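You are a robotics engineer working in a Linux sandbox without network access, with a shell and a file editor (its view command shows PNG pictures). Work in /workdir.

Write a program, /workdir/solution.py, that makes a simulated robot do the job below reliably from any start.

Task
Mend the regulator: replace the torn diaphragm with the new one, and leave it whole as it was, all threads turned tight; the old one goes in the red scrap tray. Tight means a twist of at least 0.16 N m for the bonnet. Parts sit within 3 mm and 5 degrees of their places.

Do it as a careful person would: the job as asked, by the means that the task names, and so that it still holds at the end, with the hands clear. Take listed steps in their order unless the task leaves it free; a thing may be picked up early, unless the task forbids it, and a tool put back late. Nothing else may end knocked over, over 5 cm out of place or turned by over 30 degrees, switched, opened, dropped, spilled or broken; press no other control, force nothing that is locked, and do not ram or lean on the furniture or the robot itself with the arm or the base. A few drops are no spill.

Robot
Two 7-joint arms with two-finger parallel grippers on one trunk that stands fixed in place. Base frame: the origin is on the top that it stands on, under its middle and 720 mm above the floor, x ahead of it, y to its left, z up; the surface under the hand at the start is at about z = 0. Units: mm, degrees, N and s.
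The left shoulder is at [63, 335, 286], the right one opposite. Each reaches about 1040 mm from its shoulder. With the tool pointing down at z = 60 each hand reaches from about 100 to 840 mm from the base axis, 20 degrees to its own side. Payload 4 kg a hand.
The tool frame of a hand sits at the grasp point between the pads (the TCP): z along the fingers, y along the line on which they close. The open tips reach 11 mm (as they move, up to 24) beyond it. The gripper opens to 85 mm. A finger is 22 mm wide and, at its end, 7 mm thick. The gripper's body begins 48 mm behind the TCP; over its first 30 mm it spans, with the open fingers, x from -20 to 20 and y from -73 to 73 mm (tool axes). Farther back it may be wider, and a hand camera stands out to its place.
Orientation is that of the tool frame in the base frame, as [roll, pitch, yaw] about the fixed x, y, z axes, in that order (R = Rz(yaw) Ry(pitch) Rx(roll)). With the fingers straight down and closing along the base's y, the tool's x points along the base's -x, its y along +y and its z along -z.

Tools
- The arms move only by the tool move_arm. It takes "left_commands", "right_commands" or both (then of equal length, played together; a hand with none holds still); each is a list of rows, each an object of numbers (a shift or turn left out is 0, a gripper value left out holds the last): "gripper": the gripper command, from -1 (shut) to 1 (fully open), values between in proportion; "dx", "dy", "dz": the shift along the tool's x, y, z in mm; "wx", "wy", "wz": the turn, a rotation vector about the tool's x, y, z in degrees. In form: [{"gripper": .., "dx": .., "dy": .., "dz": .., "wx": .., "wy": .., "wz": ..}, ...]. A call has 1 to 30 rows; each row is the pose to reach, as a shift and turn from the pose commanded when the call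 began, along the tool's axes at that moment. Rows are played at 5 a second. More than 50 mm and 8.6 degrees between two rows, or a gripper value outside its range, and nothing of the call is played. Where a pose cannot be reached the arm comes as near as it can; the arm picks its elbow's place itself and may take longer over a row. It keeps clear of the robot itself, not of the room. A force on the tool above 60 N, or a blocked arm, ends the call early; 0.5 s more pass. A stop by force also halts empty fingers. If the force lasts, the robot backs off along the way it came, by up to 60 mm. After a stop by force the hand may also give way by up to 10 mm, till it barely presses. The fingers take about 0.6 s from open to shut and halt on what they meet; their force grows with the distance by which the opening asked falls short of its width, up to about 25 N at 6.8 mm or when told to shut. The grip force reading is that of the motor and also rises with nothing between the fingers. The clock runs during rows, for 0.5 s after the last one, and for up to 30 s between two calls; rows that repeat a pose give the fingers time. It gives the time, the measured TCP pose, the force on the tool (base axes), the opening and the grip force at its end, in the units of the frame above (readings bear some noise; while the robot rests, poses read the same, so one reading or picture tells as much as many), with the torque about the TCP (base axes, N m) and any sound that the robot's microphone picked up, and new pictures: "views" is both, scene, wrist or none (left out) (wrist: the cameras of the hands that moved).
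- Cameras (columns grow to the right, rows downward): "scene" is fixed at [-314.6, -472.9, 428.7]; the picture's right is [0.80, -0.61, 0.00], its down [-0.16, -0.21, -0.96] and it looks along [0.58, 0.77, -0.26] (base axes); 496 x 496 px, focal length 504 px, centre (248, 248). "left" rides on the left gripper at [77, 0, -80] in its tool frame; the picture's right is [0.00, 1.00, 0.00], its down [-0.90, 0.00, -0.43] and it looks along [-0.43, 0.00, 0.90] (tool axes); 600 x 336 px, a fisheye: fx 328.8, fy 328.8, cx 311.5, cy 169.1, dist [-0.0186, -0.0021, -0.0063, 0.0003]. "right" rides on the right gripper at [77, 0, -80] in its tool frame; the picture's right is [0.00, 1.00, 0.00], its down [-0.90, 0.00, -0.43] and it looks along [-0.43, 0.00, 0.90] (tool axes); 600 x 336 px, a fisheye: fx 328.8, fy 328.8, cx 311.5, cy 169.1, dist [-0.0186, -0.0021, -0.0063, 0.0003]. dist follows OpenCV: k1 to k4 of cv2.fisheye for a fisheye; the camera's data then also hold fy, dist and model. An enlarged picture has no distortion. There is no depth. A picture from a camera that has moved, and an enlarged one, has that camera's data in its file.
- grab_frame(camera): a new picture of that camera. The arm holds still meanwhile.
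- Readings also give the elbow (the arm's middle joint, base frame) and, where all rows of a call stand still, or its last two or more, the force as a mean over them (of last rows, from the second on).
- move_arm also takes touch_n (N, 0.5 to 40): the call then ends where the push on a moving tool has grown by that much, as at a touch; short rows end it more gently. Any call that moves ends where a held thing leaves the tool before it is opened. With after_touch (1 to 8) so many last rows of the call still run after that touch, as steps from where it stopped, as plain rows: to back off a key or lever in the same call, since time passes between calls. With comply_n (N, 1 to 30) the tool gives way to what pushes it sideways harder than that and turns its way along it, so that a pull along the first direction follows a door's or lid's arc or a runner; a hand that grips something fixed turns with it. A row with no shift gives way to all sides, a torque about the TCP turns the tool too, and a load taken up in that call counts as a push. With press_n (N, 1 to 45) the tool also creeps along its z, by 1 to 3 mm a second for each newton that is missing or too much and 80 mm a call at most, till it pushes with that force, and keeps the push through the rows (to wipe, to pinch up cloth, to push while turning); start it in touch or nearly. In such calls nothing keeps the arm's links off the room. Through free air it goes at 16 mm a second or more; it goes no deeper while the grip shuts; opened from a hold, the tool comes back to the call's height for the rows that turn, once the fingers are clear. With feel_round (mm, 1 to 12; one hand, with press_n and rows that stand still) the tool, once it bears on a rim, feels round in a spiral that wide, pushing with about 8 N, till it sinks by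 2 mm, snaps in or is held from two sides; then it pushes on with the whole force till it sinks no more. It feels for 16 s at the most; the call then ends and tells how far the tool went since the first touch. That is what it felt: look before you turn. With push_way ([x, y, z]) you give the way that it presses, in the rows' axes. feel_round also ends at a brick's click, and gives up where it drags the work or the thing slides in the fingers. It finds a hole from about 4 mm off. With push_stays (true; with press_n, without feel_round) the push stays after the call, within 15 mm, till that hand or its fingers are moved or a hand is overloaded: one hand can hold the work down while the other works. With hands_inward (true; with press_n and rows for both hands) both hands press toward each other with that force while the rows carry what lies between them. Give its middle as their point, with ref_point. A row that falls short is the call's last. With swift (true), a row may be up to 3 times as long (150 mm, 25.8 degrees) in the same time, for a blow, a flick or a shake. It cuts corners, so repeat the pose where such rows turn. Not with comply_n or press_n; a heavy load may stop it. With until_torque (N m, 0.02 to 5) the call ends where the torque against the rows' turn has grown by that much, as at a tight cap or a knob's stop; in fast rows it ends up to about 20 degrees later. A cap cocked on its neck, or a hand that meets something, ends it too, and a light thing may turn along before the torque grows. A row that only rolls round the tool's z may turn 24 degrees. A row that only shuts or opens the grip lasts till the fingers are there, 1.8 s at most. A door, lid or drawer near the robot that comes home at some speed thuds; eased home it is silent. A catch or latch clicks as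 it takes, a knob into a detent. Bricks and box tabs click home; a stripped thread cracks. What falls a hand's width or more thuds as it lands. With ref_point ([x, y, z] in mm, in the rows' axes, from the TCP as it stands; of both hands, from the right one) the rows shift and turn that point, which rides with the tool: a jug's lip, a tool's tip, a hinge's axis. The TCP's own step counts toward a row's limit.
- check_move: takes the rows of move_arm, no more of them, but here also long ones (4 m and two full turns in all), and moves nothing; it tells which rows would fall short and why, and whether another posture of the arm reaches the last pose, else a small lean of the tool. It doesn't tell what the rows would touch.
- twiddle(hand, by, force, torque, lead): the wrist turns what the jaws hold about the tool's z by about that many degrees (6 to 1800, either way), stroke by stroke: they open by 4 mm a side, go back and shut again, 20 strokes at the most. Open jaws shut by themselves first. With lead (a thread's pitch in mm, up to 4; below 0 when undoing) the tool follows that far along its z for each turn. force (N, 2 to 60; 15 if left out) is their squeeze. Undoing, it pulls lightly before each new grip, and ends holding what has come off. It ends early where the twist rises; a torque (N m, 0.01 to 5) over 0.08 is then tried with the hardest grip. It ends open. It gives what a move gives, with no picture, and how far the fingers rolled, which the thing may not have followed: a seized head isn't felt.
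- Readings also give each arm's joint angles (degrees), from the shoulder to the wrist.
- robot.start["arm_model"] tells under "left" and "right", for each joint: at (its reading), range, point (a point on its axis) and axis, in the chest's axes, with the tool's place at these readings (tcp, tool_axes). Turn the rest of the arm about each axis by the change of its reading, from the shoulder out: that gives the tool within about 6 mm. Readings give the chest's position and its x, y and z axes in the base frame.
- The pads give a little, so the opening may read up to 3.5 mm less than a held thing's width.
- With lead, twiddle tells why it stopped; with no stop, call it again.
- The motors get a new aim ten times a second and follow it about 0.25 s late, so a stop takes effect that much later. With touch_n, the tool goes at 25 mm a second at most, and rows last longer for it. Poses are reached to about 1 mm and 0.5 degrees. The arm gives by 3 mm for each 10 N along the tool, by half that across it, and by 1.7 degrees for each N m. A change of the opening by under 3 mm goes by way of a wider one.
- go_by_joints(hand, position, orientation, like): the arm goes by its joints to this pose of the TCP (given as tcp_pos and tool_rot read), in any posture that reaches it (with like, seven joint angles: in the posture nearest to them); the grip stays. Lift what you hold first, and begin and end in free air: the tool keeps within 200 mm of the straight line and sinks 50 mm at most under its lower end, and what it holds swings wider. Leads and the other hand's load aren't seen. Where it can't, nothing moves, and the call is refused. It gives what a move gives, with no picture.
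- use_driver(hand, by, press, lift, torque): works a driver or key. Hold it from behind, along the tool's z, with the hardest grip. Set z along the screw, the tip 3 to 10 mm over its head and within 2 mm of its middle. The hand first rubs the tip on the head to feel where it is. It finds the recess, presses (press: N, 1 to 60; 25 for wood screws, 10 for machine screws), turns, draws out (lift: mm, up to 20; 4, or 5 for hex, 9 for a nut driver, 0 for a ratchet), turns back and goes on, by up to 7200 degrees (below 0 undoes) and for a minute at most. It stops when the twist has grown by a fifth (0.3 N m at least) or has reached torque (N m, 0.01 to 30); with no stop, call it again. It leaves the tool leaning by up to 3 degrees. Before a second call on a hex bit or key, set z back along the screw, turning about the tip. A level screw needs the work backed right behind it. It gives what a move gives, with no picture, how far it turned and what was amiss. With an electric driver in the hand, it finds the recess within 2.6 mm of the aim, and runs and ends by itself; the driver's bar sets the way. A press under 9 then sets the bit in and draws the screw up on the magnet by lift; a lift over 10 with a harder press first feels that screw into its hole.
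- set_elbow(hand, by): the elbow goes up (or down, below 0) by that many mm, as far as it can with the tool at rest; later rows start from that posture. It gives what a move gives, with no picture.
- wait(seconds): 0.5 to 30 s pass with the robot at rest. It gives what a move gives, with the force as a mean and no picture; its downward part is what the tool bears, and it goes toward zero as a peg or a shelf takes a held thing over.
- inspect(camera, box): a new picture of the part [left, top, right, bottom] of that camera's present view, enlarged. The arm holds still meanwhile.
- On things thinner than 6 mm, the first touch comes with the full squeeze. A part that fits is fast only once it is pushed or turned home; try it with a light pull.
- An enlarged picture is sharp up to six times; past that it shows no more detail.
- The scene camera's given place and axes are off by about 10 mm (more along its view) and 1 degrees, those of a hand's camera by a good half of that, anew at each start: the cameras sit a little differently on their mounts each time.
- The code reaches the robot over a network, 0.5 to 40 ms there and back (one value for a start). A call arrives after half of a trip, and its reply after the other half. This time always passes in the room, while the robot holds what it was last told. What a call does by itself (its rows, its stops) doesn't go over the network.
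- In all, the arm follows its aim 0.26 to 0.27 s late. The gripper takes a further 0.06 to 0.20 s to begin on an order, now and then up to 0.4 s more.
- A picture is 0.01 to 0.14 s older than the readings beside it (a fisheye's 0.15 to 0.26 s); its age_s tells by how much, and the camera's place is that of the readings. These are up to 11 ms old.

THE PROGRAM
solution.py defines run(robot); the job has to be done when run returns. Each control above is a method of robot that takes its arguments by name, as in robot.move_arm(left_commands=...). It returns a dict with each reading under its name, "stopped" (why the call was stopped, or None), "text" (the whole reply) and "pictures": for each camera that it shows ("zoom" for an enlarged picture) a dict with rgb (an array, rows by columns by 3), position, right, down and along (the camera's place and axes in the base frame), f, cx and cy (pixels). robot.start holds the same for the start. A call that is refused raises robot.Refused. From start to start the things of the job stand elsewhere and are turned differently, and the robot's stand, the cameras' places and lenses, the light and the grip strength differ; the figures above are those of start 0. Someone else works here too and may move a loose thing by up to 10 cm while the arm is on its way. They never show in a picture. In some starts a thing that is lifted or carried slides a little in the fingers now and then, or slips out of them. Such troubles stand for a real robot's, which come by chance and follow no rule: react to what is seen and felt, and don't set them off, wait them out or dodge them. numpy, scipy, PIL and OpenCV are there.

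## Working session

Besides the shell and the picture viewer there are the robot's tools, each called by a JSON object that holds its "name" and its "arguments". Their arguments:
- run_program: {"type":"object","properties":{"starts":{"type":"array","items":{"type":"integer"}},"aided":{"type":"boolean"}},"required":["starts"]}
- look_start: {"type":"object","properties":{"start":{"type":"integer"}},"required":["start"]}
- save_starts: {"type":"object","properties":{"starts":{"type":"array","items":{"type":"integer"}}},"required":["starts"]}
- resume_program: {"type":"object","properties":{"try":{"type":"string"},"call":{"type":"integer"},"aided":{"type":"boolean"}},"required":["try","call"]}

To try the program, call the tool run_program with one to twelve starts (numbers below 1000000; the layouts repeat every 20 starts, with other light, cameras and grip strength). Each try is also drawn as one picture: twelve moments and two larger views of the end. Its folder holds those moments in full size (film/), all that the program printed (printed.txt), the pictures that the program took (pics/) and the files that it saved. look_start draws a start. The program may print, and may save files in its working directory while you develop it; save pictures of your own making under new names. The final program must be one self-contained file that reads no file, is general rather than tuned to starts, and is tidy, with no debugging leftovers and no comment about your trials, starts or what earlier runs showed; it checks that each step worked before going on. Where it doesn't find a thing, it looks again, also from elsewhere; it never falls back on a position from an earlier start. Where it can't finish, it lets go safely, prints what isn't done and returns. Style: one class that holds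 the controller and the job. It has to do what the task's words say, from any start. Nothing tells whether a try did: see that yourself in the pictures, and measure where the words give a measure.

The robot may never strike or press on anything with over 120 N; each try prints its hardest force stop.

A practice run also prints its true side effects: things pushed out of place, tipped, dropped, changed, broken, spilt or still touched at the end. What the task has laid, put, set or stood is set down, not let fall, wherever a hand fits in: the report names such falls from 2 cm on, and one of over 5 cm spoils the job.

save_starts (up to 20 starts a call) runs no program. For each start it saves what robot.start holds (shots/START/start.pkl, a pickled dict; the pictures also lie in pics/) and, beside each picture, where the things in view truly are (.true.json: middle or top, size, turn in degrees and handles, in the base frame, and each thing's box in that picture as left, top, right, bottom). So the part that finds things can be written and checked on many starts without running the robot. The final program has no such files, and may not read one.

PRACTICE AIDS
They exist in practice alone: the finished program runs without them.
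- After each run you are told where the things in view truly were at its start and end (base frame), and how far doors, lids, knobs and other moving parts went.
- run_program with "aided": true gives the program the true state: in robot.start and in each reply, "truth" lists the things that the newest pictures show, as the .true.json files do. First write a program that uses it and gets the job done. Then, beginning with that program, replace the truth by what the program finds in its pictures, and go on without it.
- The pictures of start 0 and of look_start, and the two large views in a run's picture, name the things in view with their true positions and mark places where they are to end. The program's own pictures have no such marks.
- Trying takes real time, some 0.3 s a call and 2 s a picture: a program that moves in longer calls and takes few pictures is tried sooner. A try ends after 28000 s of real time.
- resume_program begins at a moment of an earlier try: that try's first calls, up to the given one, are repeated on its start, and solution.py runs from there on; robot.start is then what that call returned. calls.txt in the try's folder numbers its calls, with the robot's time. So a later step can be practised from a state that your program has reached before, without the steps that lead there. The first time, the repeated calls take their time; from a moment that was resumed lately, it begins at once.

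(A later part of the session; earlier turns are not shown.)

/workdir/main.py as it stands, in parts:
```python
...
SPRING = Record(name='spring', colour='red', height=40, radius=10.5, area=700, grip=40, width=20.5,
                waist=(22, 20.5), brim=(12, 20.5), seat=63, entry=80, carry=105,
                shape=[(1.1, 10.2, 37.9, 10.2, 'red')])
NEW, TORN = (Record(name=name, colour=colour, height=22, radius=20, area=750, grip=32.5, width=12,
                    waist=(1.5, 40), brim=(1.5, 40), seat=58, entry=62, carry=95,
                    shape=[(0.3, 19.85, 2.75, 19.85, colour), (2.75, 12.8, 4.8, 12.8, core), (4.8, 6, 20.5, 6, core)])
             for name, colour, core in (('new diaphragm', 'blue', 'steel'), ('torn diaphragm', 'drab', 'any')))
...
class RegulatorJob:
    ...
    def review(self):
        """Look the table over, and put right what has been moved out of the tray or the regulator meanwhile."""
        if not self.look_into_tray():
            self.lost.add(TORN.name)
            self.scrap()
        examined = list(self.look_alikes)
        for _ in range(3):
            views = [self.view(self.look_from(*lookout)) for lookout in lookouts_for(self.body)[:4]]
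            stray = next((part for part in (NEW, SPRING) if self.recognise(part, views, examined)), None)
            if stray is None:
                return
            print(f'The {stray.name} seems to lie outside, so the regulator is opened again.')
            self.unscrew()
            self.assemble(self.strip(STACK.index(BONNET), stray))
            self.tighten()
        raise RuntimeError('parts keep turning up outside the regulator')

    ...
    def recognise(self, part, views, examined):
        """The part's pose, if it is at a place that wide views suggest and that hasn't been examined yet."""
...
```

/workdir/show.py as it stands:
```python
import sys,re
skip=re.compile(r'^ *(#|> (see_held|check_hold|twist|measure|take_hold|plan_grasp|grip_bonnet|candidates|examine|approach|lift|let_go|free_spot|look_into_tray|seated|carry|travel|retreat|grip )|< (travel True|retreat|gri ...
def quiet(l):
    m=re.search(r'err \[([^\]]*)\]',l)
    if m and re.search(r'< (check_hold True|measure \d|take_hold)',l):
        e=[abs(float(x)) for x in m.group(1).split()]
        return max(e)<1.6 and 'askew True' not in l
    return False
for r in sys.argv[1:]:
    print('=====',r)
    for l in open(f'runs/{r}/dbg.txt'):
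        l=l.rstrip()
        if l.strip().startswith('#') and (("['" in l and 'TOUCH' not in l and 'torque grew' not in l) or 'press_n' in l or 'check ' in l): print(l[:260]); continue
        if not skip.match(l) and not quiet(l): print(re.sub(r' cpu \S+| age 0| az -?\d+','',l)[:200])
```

```bash
cd /workdir; python - <<'E'
s=open('main.py').read()
def rep(old,new,n=1):
    global s
    assert s.count(old)==n,(old,s.count(old)); s=s.replace(old,new)
rep('''        examined = list(self.look_alikes)
        for _ in range(3):
''','''        examined = [(NEW, list(self.look_alikes)), (SPRING, [])]
        for _ in range(3):
''')
rep("stray = next((part for part in (NEW, SPRING) if self.recognise(part, views, examined)), None)","stray = next((part for part, places in examined if self.recognise(part, views, places)), None)")
open('main.py','w').write(s)
E
python ev.py 042 | cut -c1-500; python show.py 042_start222 | cut -c1-190 | grep -v "locate\|plan_grasp\|twist\|recognise\|candidates\|check_hold" | sed -n '/^> assemble/,/^> tighten/p' | head -120
```

```text
042_start220 Fmax 6 slide:bonnet[-0.5 20.1 0.3] search:spring slide:spring[-1.9 19.9 63.3] | 
042_start222 Fmax 7 slide:bonnet[ 3. 13.7 2.6] slide:spring[-0.8 18.2 6. ] slide:new[ 1.7 19.7 7.9] ERR[2, 3, 5] slide:bonnet[ 0.5 19.9 -1.2] instF:bonnet ERR[2, 2, 5] SLIP:bonnet@#366 instF:bonnet search:bonnet pickF:bonnet slide:bonnet[ -7.4 11.5 108.8] pickF:bonnet pickF:bonnet pickF:bonnet pickF:bonnet pickF:bonnet ERR[-12, 2, 5] slide:bonnet[-0.1 11.2 68.5] ERR[-11, 3, 5] ERR[7, -6, 9] short#530 ERR[-3, 2, 13] ERR[2, 2, 5] SLIP:bonnet@#556 instF:bonnet search:bonnet pickF:bonnet slide:bonne
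042_start224 Fmax 8 slide:spring[ 0.9 18.9 8.7] search:torn | 
042_start225 Fmax 12 short#302 pickF:bonnet short#349 short#351 short#358 short#359 short#364 short#365 short#375 short#376 short#386 short#387 short#394 short#395 short#441 travelF short#448 short#449 travelF short#481 short#490 short#501 short#512 short#518 short#523 short#530 short#616 | 
042_start228 Fmax 7 slide:spring[ 0.6 18.3 8. ] search:torn | 
042_start229 Fmax 5 search:spring | 
042_start231 Fmax 5 search:spring slide:spring[-0.8 20.5 64.2] | 
042_start233 Fmax 8 slide:bonnet[-1.2 54. -0.1] slide:bonnet[-0.1 18.7 -0.3] search:spring | 
042_start238 Fmax 6 slide:spring[ 1.2 17.4 10.3] slide:spring[-2.3 19.7 8.8] search:spring | 
042_start239 Fmax 7 slide:spring[ 0.2 18.7 8.3] slide:spring[ 0.7 18.5 8.5] slide:bonnet[ 0.4 19.4 -0.1] search:spring | 
> assemble
  > pick new diaphragm
  < pick True
  > install
  < install True
  > pick new diaphragm
  < pick True
  < free_spot [[160. 230.] -99.87]
  > pick spring
  < pick True
  > install
      < measure 2.35 pose <[216.6  57.6  63. ] tilt 0> TRUE mid [215.0, 55.0, 78.0] tilt 0 err [1.6 2.6 5. ] LK spring 0.94
  < install True
  > pick bonnet
  < pick True
  > install
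  < install False
  > strip 2
    > clear bonnet
      < free_spot [[315. 150.] -117.65]
      > set_down [315. 150.] 0 -117.65
      < set_down True
    < clear None
      < measure 2.07 pose <[216.5  57.3  63. ] tilt 0> TRUE mid [215.0, 55.0, 78.0] tilt 0 err [1.5 2.3 5. ] LK spring 0.94
  < strip 2
  > pick bonnet
  < pick True
  > install
      #366 move n9  t446.7 [314.4, 151.3, 171.9] [179.6, 0.0, 62.5] F[0.3, 0.7, 1.8] T0.01 op0.0 ['stopped in row 8 (right hand): the held thing left the tool; the commanded pose is now the 
    < lift False
  < install False
  > strip 2
    > clear bonnet
        < examine None RT 0.00
        > search bonnet
            < examine <[374.4 139.3  32.3] tilt 102> pose <[374.4 139.3  32.3] tilt 102> TRUE mid [411.0, 133.0, 24.0] tilt 102 err [-0.8  0.9  0.3] RT 0.87
        < search <[374.4 139.3  32.3] tilt 102> pose <[374.4 139.3  32.3] tilt 102> TRUE mid [411.0, 133.0, 24.0] tilt 102 err [-0.8  0.9  0.3]
      > pick bonnet
        < grip False
      < pick False
      > pick bonnet
          < measure 2.84 pose <[372.6 138.2  36.4] tilt 109> TRUE mid [411.0, 133.0, 24.0] tilt 102 err [-3.8  0.5  0.3] LK bonnet 0.76
          < take_hold None pose <[372.7 138.7  36.4] tilt 109> TRUE mid [410.0, 133.0, 24.0] tilt 101 err [-2.7  0.8  0.3] grasp [ -7.4  11.5 108.8] askew True
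      < pick True
      < free_spot [[315. 150.] -12.65]
      > set_down [315. 150.] 0 -12.65
        < measure 5.60 pose <[345.  143.5  32.8] tilt 98> TRUE mid [311.0, 151.0, 24.0] tilt 102 err [-1.6  0.8  3.7] LK bonnet 0.91
      < set_down True
      > pick bonnet
          < measure 3.30 pose <[341.8 144.6  33.6] tilt 99> TRUE mid [311.0, 151.0, 24.0] tilt 102 err [-4.7  2.   3.7] LK bonnet 0.79
          < measure 0.42 pose <[341.4 144.4  33.5] tilt 99> TRUE mid [311.0, 151.0, 24.0] tilt 102 err [-5.1  1.8  3.7] LK bonnet 0.79
          < measure 9.57 pose <[332.6 146.1  29.4] tilt 93> TRUE mid [311.0, 151.0, 24.0] tilt 102 err [-14.7   2.4   3.7] LK bonnet 0.64
        < grip False
      < pick False
      > pick bonnet
          < measure 9.11 pose <[341.  144.3  33.4] tilt 99> TRUE mid [311.0, 151.0, 24.0] tilt 102 err [-5.6  1.5  3.7] LK bonnet 0.79
          < measure 0.32 pose <[340.7 144.3  33.6] tilt 99> TRUE mid [311.0, 151.0, 24.0] tilt 102 err [-5.9  1.6  3.7] LK bonnet 0.80
          < measure 12.71 pose <[328.6 146.4  29.6] tilt 93> TRUE mid [311.0, 151.0, 24.0] tilt 102 err [-18.4   3.8   3.7] LK bonnet 0.70
        < grip False
      < pick False
      > pick bonnet
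          < measure 11.90 pose <[339.9 144.4  33.2] tilt 99> TRUE mid [311.0, 151.0, 24.0] tilt 102 err [-6.7  1.9  3.7] LK bonnet 0.79
          < measure 0.05 pose <[339.9 144.4  33.3] tilt 99> TRUE mid [311.0, 151.0, 24.0] tilt 102 err [-6.7  1.8  3.7] LK bonnet 0.79
          < measure 9.07 pose <[331.7 146.9  28.5] tilt 91> TRUE mid [311.0, 151.0, 24.0] tilt 102 err [-15.7   2.5   3.7] LK bonnet 0.61
        < grip False
      < pick False
      > pick bonnet
          < measure 9.35 pose <[340.1 144.   33.4] tilt 99> TRUE mid [311.0, 151.0, 24.0] tilt 102 err [-6.4  1.3  3.7] LK bonnet 0.79
          < measure 0.19 pose <[340.  144.1  33.2] tilt 99> TRUE mid [311.0, 151.0, 24.0] tilt 102 err [-6.6  1.4  3.7] LK bonnet 0.79
          < measure 7.06 pose <[333.6 145.6  29.8] tilt 93> TRUE mid [311.0, 151.0, 24.0] tilt 102 err [-13.7   1.9   3.7] LK bonnet 0.63
        < grip False
      < pick False
      > pick bonnet
          < measure 7.67 pose <[340.6 144.4  33.4] tilt 99> TRUE mid [311.0, 151.0, 24.0] tilt 102 err [-6.   1.7  3.7] LK bonnet 0.79
          < measure 0.12 pose <[340.5 144.6  33.4] tilt 99> TRUE mid [311.0, 151.0, 24.0] tilt 102 err [-6.1  1.7  3.7] LK bonnet 0.79
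          < measure 9.22 pose <[331.9 146.   29.3] tilt 92> TRUE mid [311.0, 151.0, 24.0] tilt 102 err [-15.3   2.2   3.7] LK bonnet 0.63
        < grip False
      < pick False
      > pick bonnet
          < measure 8.91 pose <[340.2 144.4  33.3] tilt 99> TRUE mid [311.0, 151.0, 24.0] tilt 102 err [-6.4  1.6  3.7] LK bonnet 0.79
          < measure 0.27 pose <[340.3 144.5  33.4] tilt 99> TRUE mid [311.0, 151.0, 24.0] tilt 102 err [-6.3  1.9  3.7] LK bonnet 0.80
          < measure 5.56 pose <[335.2 145.3  29.9] tilt 93> TRUE mid [311.0, 151.0, 24.0] tilt 102 err [-11.5   3.9   3.7] LK bonnet 0.59
          < take_hold None pose <[335.4 146.1  29.9] tilt 93> TRUE mid [311.0, 152.0, 23.0] tilt 101 err [-11.6   2.4   4.7] grasp [-0.1 11.2 68.5] askew True
      < pick True
      < free_spot [[120. 150.] -216.85]
      > set_down [120. 150.] 0 -216.85
      < set_down True
    < clear None
      < measure 2.40 pose <[216.9  57.4  63. ] tilt 0> TRUE mid [215.0, 55.0, 78.0] tilt 0 err [1.9 2.4 5. ] LK spring 0.93
  < strip 2
  > pick bonnet
  < pick True
  > install
      #556 move n9  t725.0 [106.7, 153.2, 163.6] [179.7, -0.4, 84.6] F[-0.7, 0.8, 0.7] T-0.03 op0.0 ['stopped in row 8 (right hand): the held thing left the tool; the commanded pose is now t
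    < lift False
  < install False
  > strip 2
    > clear bonnet
        < examine None RT 0.00
        > search bonnet
            < examine <[ 75.4 198.2  31.5] tilt 102> pose <[ 75.4 198.2  31.5] tilt 102> TRUE mid [52.0, 227.0, 24.0] tilt 102 err [ 0.7 -0.6 -0. ] RT 0.95
        < search <[ 75.4 198.2  31.5] tilt 102> pose <[ 75.4 198.2  31.5] tilt 102> TRUE mid [52.0, 227.0, 24.0] tilt 102 err [ 0.7 -0.6 -0. ]
      > pick bonnet
        < grip False
      < pick False
      > pick bonnet
          < take_hold None pose <[ 75.8 198.2  29.1] tilt 98> TRUE mid [53.0, 227.0, 24.0] tilt 101 err [ 0.3  0.1 -0. ] grasp [   4.1   10.1 -113.1] askew True
      < pick True
      < free_spot [[315. 150.] -12.65]
      > set_down [315. 150.] 0 -12.65
        < measure 1.29 pose <[279.4 159.2  34.1] tilt 103> TRUE mid [315.0, 150.0, 24.0] tilt 101 err [-0.5  1.1  1.7] LK bonnet 0.96
      < set_down True
      > pick bonnet
          < measure 3.83 pose <[282.8 158.7  32.2] tilt 100> TRUE mid [315.0, 150.0, 24.0] tilt 101 err [3.3 0.4 1.7] LK bonnet 0.96
          < measure 0.14 pose <[282.9 158.6  32.2] tilt 100> TRUE mid [315.0, 150.0, 24.0] tilt 101 err [3.4 0.5 1.7] LK bonnet 0.96
          < measure 5.34 pose <[287.9 157.7  30.7] tilt 98> TRUE mid [315.0, 150.0, 24.0] tilt 101 err [ 8.7 -0.6  1.7] LK bonnet 0.90
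          < take_hold None pose <[287.9 157.4  30.7] tilt 98> TRUE mid [315.0, 151.0, 24.0] tilt 101 err [ 8.6 -2.   1.7] grasp [ 0.5 11.4 72.3] askew True
      < pick True
      < free_spot [[120. 150.] -216.85]
      > set_down [120. 150.] 0 -216.85
```

```bash
cd /workdir && ls && wc -l main.py && sed -n 1,420p main.py
```

```text
__pycache__
awk1.py
data.py
dbg.py
drop.py
drop2.py
e1.py
e2.py
e3.py
e4.py
e5.py
e6.py
e7.py
ev.py
f1.py
f2.py
f3.py
f4.py
g1.py
g_right.png
g_scene.png
lib.py
main.py
main_v17.py
main_v25.py
main_v38.py
mkstate.py
mounts.pkl
off.py
pick_pics.py
pics
probe.py
probe1.py
probe2.py
r102.py
r104.py
r18.py
rA.py
rB.py
rC.py
rep.py
runs
sc.py
sheet.py
shots
show.py
solution.py
st102.py
st104.py
start0
stray.py
strip.py
t.png
t1.py
t2.py
t3.py
t4.py
t5.py
t6.py
vis0.py
w1.py
1362 main.py
"""Mend the regulator with the right hand and its camera.

The parts are solids of revolution, found by fitting their outlines to the colours in the pictures.
The camera's mount is calibrated on the bonnet. Every part is looked at before it is gripped and
while it is held, and is lowered by touch; one that has moved, slid or fallen is fetched anew.
Units: mm, degrees, N and N m, in the base frame unless said otherwise.
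"""
from contextlib import suppress
from itertools import combinations, product
from types import SimpleNamespace as Record

import cv2
import numpy as np
from scipy.optimize import least_squares, minimize
from scipy.spatial.transform import Rotation

# shape: frustums (z0, r0, z1, r1, colour) over the foot; area: what shows of its colour from above;
# grip: the TCP's height over the foot; width: the opening that holds it; waist and brim: height and
# width at which it is held when it lies and when it is upside down; seat: the foot's height in the
# body; entry: where the foot first meets its guide; carry: the foot's height that clears the body.
BONNET = Record(name='bonnet', colour='green', height=74, radius=29, area=2200, grip=55, width=33,
                waist=(42, 32), brim=(8, 58), seat=56, entry=62, carry=128,
                shape=[(1.4, 29.2, 14.4, 29.2, 'green'), (14.4, 29.2, 27.4, 16.1, 'green'),
                       (27.4, 16.1, 59.7, 16.1, 'green'), (59.7, 17.2, 72, 17.2, 'dark')])
SPRING = Record(name='spring', colour='red', height=40, radius=10.5, area=700, grip=40, width=20.5,
                waist=(22, 20.5), brim=(12, 20.5), seat=63, entry=80, carry=105,
                shape=[(1.1, 10.2, 37.9, 10.2, 'red')])
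NEW, TORN = (Record(name=name, colour=colour, height=22, radius=20, area=750, grip=32.5, width=12,
                    waist=(1.5, 40), brim=(1.5, 40), seat=58, entry=62, carry=95,
                    shape=[(0.3, 19.85, 2.75, 19.85, colour), (2.75, 12.8, 4.8, 12.8, core), (4.8, 6, 20.5, 6, core)])
             for name, colour, core in (('new diaphragm', 'blue', 'steel'), ('torn diaphragm', 'drab', 'any')))
TRAY = Record(name='scrap tray', colour='red', height=24, radius=70, area=12000,
              shape=[(0, 85, 1, 85, 'any'), (2, 55, 22, 55, 'red')])
STACK = [NEW, SPRING, BONNET]

TIGHT_FOOT = 51                 # the bonnet's foot when it is screwed home
PITCH = 1.55
TIGHT, TIGHT_AIM = 0.16, 0.27   # the twist that is asked for, and the one that is put on
SKIRT_GRIP = 29                 # the TCP's height over the bonnet's foot for a grip on its skirt
TRAY_FLOOR = 4

SHOULDER = np.array([62.0, -333.0, 286.0])
ARM_FOLD, ARM_REACH = 240, 723  # from the shoulder to the wrist, with the elbow folded and nearly straight
HAND_LENGTH = 310               # from the wrist to the TCP
TRUNK_RADIUS = 60
OPEN_ROOM = (190, 110)          # ahead of the trunk, on either side, the hand turns freely
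LEFT_PARK = np.array([260.0, 560.0, 480.0])
FREE_AIR, EASY_POSTURE = [300, -30, 380], [50, 15, 0, 75, 0, 90, 0]
# A twist is the hand's yaw less the one at which the wrist is at ease.
EASY_TWIST, MAX_TWIST = 125, 172
TWISTS = [0, -30, 30, -60, 60, -90, 90, -110, 110]
ALL_TWISTS = [*range(-150, 151, 15), -160, 160, -170, 170]
TILTS = [0, -15, 15, -30, 30]

ATTEMPTS = 10
TRAVEL = 190                    # the empty hand passes over the regulator at this height
HOVER = 42                      # the TCP's height over a part's top from which it is looked at
PLAY = 19                       # the fingers open by this much more than a part's width
CARRY_STEP = 16                 # the way per row with a part in the fingers
# The TCP and yaw for wide views of the table; its offset from the bonnet and twist for close ones.
LOOKOUTS = [((170, 130, 380), 0), ((170, -110, 380), 0), ((370, -100, 380), -180), ((370, 150, 380), -180),
            ((260, 190, 380), -90), ((220, -20, 380), -130), ((330, -200, 380), -90), ((300, 20, 380), -20)]
CALIBRATION_POSES = [((35, 0, 290), 0), ((-5, 0, 230), 90), ((3, 25, 165), 45), ((21, 0, 165), 0),
                     ((20, -35, 230), -45), ((3, 0, 165), -90)]

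CELL = 5                        # the table is mapped in cells of this size
GROUND = np.moveaxis(np.mgrid[-150:651:CELL, -500:551:CELL, 0:1][..., 0], 0, -1).astype(float)
UP = np.array([0.0, 0.0, 1.0])
CIRCLE = np.array([(np.cos(a), np.sin(a)) for a in np.linspace(0, 2 * np.pi, 40, endpoint=False)])
norm = np.linalg.norm


# ---------------------------------------------------------------- geometry

def wrap(angle):
    return (angle + 180) % 360 - 180


def leaning(tilt, azimuth):
    tilt, azimuth = np.radians([tilt, azimuth])
    return np.array([np.sin(tilt) * np.cos(azimuth), np.sin(tilt) * np.sin(azimuth), np.cos(tilt)])


def tilt_of(axis):
    return np.degrees(np.arccos(np.clip(axis[2], -1, 1)))


def azimuth_of(vector):
    return np.degrees(np.arctan2(vector[1], vector[0]))


def easy_yaw(point):
    """The hand's yaw at which the wrist is untwisted; the camera is then on the far side."""
    return azimuth_of(np.asarray(point[:2]) - SHOULDER[:2]) - 180


def tool_axes(yaw, tilt=0.0):
    """Fingers down; a positive tilt raises the camera's side."""
    return Rotation.from_euler('ZY', [yaw, 180 + tilt], degrees=True).as_matrix()


def fold(point, yaw, tilt):
    """The wrist's distance from the shoulder."""
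    return norm(point - HAND_LENGTH * tool_axes(yaw, tilt)[:, 2] - SHOULDER)


def overhead(xy, height, yaw=0.0, tilt=0.0):
    """The point at the given height over xy, or as high over it as the TCP gets."""
    hand = HAND_LENGTH * tool_axes(yaw, tilt)[:, 2]
    far = norm(xy[:2] - hand[:2] - SHOULDER[:2])
    ceiling = SHOULDER[2] + hand[2] + np.sqrt(max(ARM_REACH ** 2 - far ** 2, 0))
    return np.array([xy[0], xy[1], min(height, max(ceiling, 140))])


def way_back(yaw, tilt):
    """The hand's way back along the tool, for each mm of height."""
    ahead = tool_axes(yaw, tilt)[:, 2]
    return ahead / ahead[2]


def drawn_back(point, way, height):
    """The place that is reached from the point along the way, at the given height or as high as the TCP gets."""
    return overhead(point + way * (height - point[2]), height)


def in_the_open(pose):
    """For a pose of the hand (x, y, z, yaw, tilt), an upright one with its twist in the open room."""
    point = np.array([OPEN_ROOM[0], np.copysign(OPEN_ROOM[1], pose[1]), pose[2]])
    return np.array([*point, easy_yaw(point) + pose[3] - easy_yaw(pose), 0])


def lookouts_for(xy):
    """The lookouts, first those whose view is aimed nearest to the place."""
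    return sorted(LOOKOUTS, key=lambda lookout: norm(lookout[0][:2] - 90 * tool_axes(lookout[1])[:2, 0] - xy))


def across(axis):
    """Two unit vectors square to the axis and to each other."""
    x, y, z = axis
    first = np.array([z, 0, -x] if abs(y) < 0.8 else [y, -x, 0]) / np.hypot(x, z if abs(y) < 0.8 else y)
    return np.array([first, first @ [[0, z, -y], [-z, 0, x], [y, -x, 0]]])


def placed(foot, axis=UP):
    """A part's pose: the middle of its foot, and the way from there to its top."""
    return Record(foot=np.array(foot, float), axis=np.array(axis, float))


def middle(part, pose):
    return pose.foot + pose.axis * part.height / 2


def lowest(part, pose):
    """The height of the part's lowest point."""
    slant = norm(pose.axis[:2])
    ends = [(0, part.radius)] + [(z, r) for _, _, z, r, _ in part.shape]
    return pose.foot[2] + min(z * pose.axis[2] - r * slant for z, r in ends)


def within(xy, radius):
    """The table's cells that lie within the radius round a place."""
    return norm(GROUND[..., :2] - xy[:2], axis=-1) < radius


def tip_reach(opening):
    """How far the fingertips stand beyond the TCP."""
    return 24 - 13 * (opening / 85) ** 2


def row(shift=(0, 0, 0), turn=(0, 0, 0), gap=None):
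    values = dict(zip(('dx', 'dy', 'dz', 'wx', 'wy', 'wz'), map(float, [*shift, *turn])))
    if gap is not None:
        values['gripper'] = float(np.clip(gap / 42.5 - 1, -1, 1))
    return values


# ---------------------------------------------------------------- pictures

def project(view, points):
    local = (np.asarray(points, float) - view.position) @ view.axes.T
    if view.dist is None:
        return view.centre + view.f * local[..., :2] / np.maximum(local[..., 2:], 1)
    side = norm(local[..., :2], axis=-1, keepdims=True) + 1e-9
    angle = np.minimum(np.arctan2(side, local[..., 2:]), 1.3)
    return view.centre + view.f * local[..., :2] / side * angle * np.polyval([*view.dist[::-1], 1], angle ** 2)


def fisheye_ray(view, pixel):
    offset = (pixel - view.centre) / view.f
    angle = bent = norm(offset) + 1e-9
    for _ in range(4):
        angle = bent / np.polyval([*view.dist[::-1], 1], angle ** 2)
    return np.r_[offset / bent * np.sin(angle), np.cos(angle)] @ view.axes


def fill_hull(image, view, points, value):
    corners = np.round(np.clip(project(view, points), -3000, 3000) * 16).astype(np.int32)
    cv2.fillConvexPoly(image, cv2.convexHull(corners), value, cv2.LINE_8, 4)


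def disc(radius):
    size = 2 * max(1, int(round(radius))) + 1
    return cv2.getStructuringElement(cv2.MORPH_ELLIPSE, (size, size))


def cut_out(view, point, radius):
    """The enlarged part of a wide view round a point, or None where the point isn't in it."""
    pixel, scale = project(view, point), view.f / norm(point - view.position)
    if (pixel < 3).any() or (pixel > np.array(view.free.shape[::-1]) - 4).any():
        return None
    zoom = 60 / (radius * scale)
    matrix = np.c_[zoom * np.eye(2), 60 - zoom * pixel]
    log = cv2.warpAffine(view.log, matrix, (121, 121), borderMode=cv2.BORDER_REPLICATE)
    free = cv2.warpAffine(view.free, matrix, (121, 121), flags=cv2.INTER_NEAREST)
    return Record(**{**vars(view), 'f': view.f * zoom, 'centre': matrix @ [*view.centre, 1], 'scale': scale * zoom,
                     'log': log, 'free': free, 'maps': {}})


def strength(view, colour):
    """Above 0 where a pixel has the colour; 1 and more is certain."""
    red, green, blue = cv2.split(view.log)
    if colour == 'green':
        tint = np.minimum(green - red, 2 * (green - blue))
        return (tint - np.clip(np.percentile(tint, 40) + 0.07, 0.18, 0.35)) / 0.08
    if colour == 'blue':
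        return (np.minimum(blue - red, 3 * (blue - green)) - 0.42) / 0.2
    if colour == 'dark':
        return (-0.8 - green) / 0.3
    if colour == 'red':
        tint, gaps = (red - green - 0.6 * abs(green - blue) - 0.35) / 0.2, 3.0
    else:
        tint = np.min([(red - blue - 0.09) / 0.05, (0.42 - red + blue) / 0.08, (red - green) / 0.03,
                       (0.2 - green) / 0.1], axis=0)
        gaps = 1.2
    return cv2.morphologyEx(tint, cv2.MORPH_CLOSE, disc(gaps * view.scale))


def evidence(view, colour):
    if colour not in view.maps:
        view.maps[colour] = np.clip(strength(view, colour), -1, 1) * view.free
    return view.maps[colour]


def outline(view, part, pose):
    """For each of the part's colours, the pixels where the part would show it."""
    ring = CIRCLE @ across(pose.axis)
    level = (view.position - pose.foot) @ pose.axis
    half_pixel = 0.5 / view.scale
    colours = sorted({piece[4] for piece in part.shape})
    image = np.zeros(view.free.shape, np.uint8)
    for z0, r0, z1, r1, colour in sorted(part.shape, key=lambda piece: -abs(piece[0] + piece[2] - 2 * level)):
        points = np.r_[z0 * pose.axis + (r0 - half_pixel) * ring, z1 * pose.axis + (r1 - half_pixel) * ring]
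        fill_hull(image, view, pose.foot + points, colours.index(colour) + 1)
    return {colour: cv2.compare(image, index + 1, cv2.CMP_EQ) for index, colour in enumerate(colours)}


def overlap(views, part, pose):
    """The area of the part's outline that has the right colour, less the area that hasn't."""
    weights = {part.colour: 1, 'dark': 0.2}
    return sum(weights[colour] * cv2.mean(evidence(view, colour), mask)[0] * cv2.countNonZero(mask) / view.scale ** 2
               for view in views for colour, mask in outline(view, part, pose).items() if colour in weights)


def likeness(view, part, pose):
    """1 where the part's colour fills its outline and ends there; 0 or less where nothing fits."""
    masks = outline(view, part, pose)
    whole, free = masks[part.colour] > 0, view.free > 0
    inside = whole & free
    allowed = masks[part.colour] | masks.get('any', 0)
    border = (cv2.dilate(allowed, disc(4 * view.scale)) > allowed) & free
    if inside.sum() < max(0.2 * whole.sum(), 20) or not border.any():
        return 0.0
    present = evidence(view, part.colour) > 0
    return float(present[inside].mean() - present[border].mean())


def rating(views, part, pose):
    """The likeness in the two best views; in others the part may be hidden."""
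    return np.mean(sorted(likeness(view, part, pose) for view in views)[-2:])


def fit(views, part, pose_at, steps, rounds=2):
    """The values for which pose_at(values) suits the views best, sought from zero."""
    values, steps = np.zeros(len(steps)), np.array(steps, float)
    for _ in range(rounds):
        options = {'initial_simplex': np.vstack([values, values + np.diag(steps)]), 'xatol': 0.05,
                   'fatol': np.inf, 'maxfev': 50 * len(steps)}
        values = minimize(lambda v: -overlap(views, part, pose_at(v)), values, method='Nelder-Mead', options=options).x
        steps = steps * 0.3
    return values


def fit_place(views, part, pose, free_height=False):
    """The pose, shifted to suit the views."""
    def pose_at(values):
        return placed(pose.foot + [values[0], values[1], values[2] if free_height else 0], pose.axis)
    return pose_at(fit(views, part, pose_at, [4] * (2 + free_height)))


def fit_pose(views, part, centre, axis, free_height=True, rounds=2):
    """The pose that suits the views, sought from the given middle and axis."""
    sideways = across(axis)

    def pose_at(values):
        turned = axis + np.radians(values[2:4]) @ sideways
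        turned = turned / norm(turned)
        shift = [values[0], values[1], values[4] if free_height else 0]
        pose = placed(centre + shift - turned * part.height / 2, turned)
        if free_height:
            pose.foot[2] -= min(0, lowest(part, pose))
        return pose
    return pose_at(fit(views, part, pose_at, [4, 4, 12, 12] + [4] * free_height, rounds))


def patches(view, part):
    """The rays to patches of the part's colour and of about its size."""
    tint, rays = strength(view, part.colour) * view.free, []
    for level in (0, 2) if part is BONNET else (0,):
        _, _, stats, centres = cv2.connectedComponentsWithStats((tint > level).astype(np.uint8))
        for area, pixel in zip(stats[1:, cv2.CC_STAT_AREA], centres[1:]):
            ray = fisheye_ray(view, pixel)
            if ray[2] < -0.4 and 0.15 < area * (view.position[2] / ray[2] / view.f) ** 2 / part.area < 3:
                rays.append(ray)
    return rays


def crossings(views, part, miss):
    """The points where two views' rays to such patches pass within the given distance."""
    seen, points = [(view.position, patches(view, part)) for view in views], []
    for (origin, rays), (other, other_rays) in combinations(seen, 2):
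        for ray, other_ray in product(rays, other_rays):
            if ray @ other_ray < 0.98:
                far, other_far = np.linalg.lstsq(np.c_[ray, -other_ray], other - origin, rcond=None)[0]
                ends = np.array([origin + far * ray, other + other_far * other_ray])
                known = any(norm(ends.mean(0) - point) <= 0.6 * part.radius + 6 for point in points)
                if norm(ends[0] - ends[1]) < miss and not known:
                    points.append(ends.mean(0))
    return points


def foreign_area(view, tray):
    """The area within the tray's walls that is neither red nor blue."""
    red = (evidence(view, 'red') > 0) & (outline(view, TRAY, tray)['any'] | outline(view, TRAY, tray)['red'] > 0)
    inside = np.zeros_like(view.free)
    cv2.fillConvexPoly(inside, cv2.convexHull(cv2.findNonZero(red.astype(np.uint8))), 1)
    inside = cv2.erode(inside, disc(4 * view.scale)) > 0
    return np.sum(inside & (evidence(view, 'red') < -0.5) & (evidence(view, 'blue') < 0)) / view.scale ** 2


def clutter_map(views):
    """For each cell of the table, from 0 (bare) to 1 (something stands there, or it wasn't seen)."""
    total, count = np.zeros((2, *GROUND.shape[:2]))
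    for view in views:
        red, green, blue = cv2.split(view.log)
        rough = cv2.morphologyEx(green, cv2.MORPH_GRADIENT, disc(1)) > 0.45
        thing = rough | (red - blue > 0.07) | (blue - red > 0.5) | (green < -0.9)
        value = np.maximum(thing, 0.4 * (green - np.maximum(red, blue) > 0.12)).astype(np.float32)
        pixels = project(view, GROUND).astype(np.float32)
        seen = cv2.remap(view.free, pixels, None, cv2.INTER_NEAREST)
        total += seen * cv2.remap(value, pixels, None, cv2.INTER_LINEAR)
        count += seen
    clutter = np.where(count > 0, total / np.maximum(count, 1), 1)
    clutter[within((0, 0), TRUNK_RADIUS)] = 1
    return clutter


def crowding(clutter, point, yaw, tilt, gap):
    """The cost of a pose of the hand: what stands under its low parts, and how cramped the arm is."""
    hand = [(x, side * y, z) for side in (-1, 1)
            for x, y, z in [(-8, gap / 2 + 6, 15), (8, gap / 2 + 6, 15), (0, gap / 2 + 14, 0), (0, gap / 2 + 26, -20),
                            (0, 70, -50), (-35, 20, -90), (50, 20, -70), (95, 20, -80)]]
    wrist = [(45 * x, 45 * y, z) for x, y in CIRCLE[::10] for z in (-140, -210, -280, -350)]
    points = point + np.array(hand + wrist) @ tool_axes(yaw, tilt).T
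    cells = np.clip(np.round((points[:, :2] - GROUND[0, 0, :2]) / CELL).astype(int), 0, np.array(clutter.shape) - 1)
    weights = np.interp(points[:, 2], [30, 80, 280], [2, 0.7, 0])
    near_trunk = np.maximum(0, 115 - norm(points[:len(hand), :2], axis=1)).sum() / 15
    folding = max(0, ARM_FOLD + 60 - fold(point, yaw, tilt)) / 5
    twist = abs(wrap(yaw - easy_yaw(point)))
    twisting = (twist / 50) ** 1.5 + 12 * (twist > EASY_TWIST)
    return weights @ clutter[cells[:, 0], cells[:, 1]] + near_trunk + folding + twisting


def grip_on(part, pose, yaw, tilt, level, width, right_it=True, cost=0):
    """The grasp with the pads at the given level over the part's foot, the tips clear of the ground."""
    axes, contact = tool_axes(yaw, tilt), pose.foot + level * pose.axis
    floor = lowest(part, pose) + 3 + 11 * abs(axes[2, 0]) - tip_reach(width) * axes[2, 2]
    point = contact - axes[:, 2] * max(12, (contact[2] - floor) / axes[2, 2])
    top = middle(part, pose)[2] + part.height / 2 * abs(pose.axis[2]) + part.radius * norm(pose.axis[:2])
    lying = tilt_of(pose.axis) > 50
    skew = min(abs(pose.axis @ axes[:, 1]), norm(np.cross(pose.axis, axes[:, 1])))
    return Record(pose=pose, point=point, yaw=easy_yaw(point) + wrap(yaw - easy_yaw(point)), tilt=tilt, width=width,
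                  gap=width + (12 + 32 * skew if lying else PLAY), slack=7 if lying else 3.5, hover=top + HOVER,
                  way=way_back(yaw, tilt), right_it=right_it, cost=cost)


def ways_to_grip(part, pose):
    """Grasps from which the part can be stood up and, at a cost, ones that can only lay it elsewhere."""
    slant, easy = tilt_of(pose.axis), easy_yaw(pose.foot)
    if slant < 8:
        return [grip_on(part, pose, easy + twist, tilt, part.grip - 12 + abs(tilt) / 8, part.width, cost=2 * abs(tilt))
                for twist in ALL_TWISTS for tilt in TILTS]
    if slant > 165:
        return [grip_on(part, pose, easy + twist, -25, *part.brim) for twist in ALL_TWISTS]
    place = part.brim if slant > 125 else part.waist if slant > 50 else (part.grip - 12, part.width)
    ends, grasps = [pose], []
    if part is SPRING and slant > 70:
        ends.append(placed(pose.foot + part.height * pose.axis, -pose.axis))
        grasps = [grip_on(part, pose, azimuth_of(pose.axis) + side, tilt, part.height / 2, part.height, False,
                          8 + abs(tilt)) for side in (-90, 90) for tilt in TILTS]
    for end in ends:
        grasps.append(grip_on(part, end, azimuth_of(end.axis) + 180, -min(slant, 25), *place))
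    for side, skew, tilt in product((0, 180), (0, -25, 25), TILTS):
        yaw = azimuth_of(pose.axis) + side + skew
        grasps.append(grip_on(part, pose, yaw, tilt, *place, False, 10 + abs(tilt) + abs(skew)))
    return grasps


def difference(grasp, other):
    """How unlike two grasps are."""
    return (norm(grasp.point - other.point) + abs(wrap(grasp.yaw - other.yaw)) + 2 * abs(grasp.tilt - other.tilt)
```

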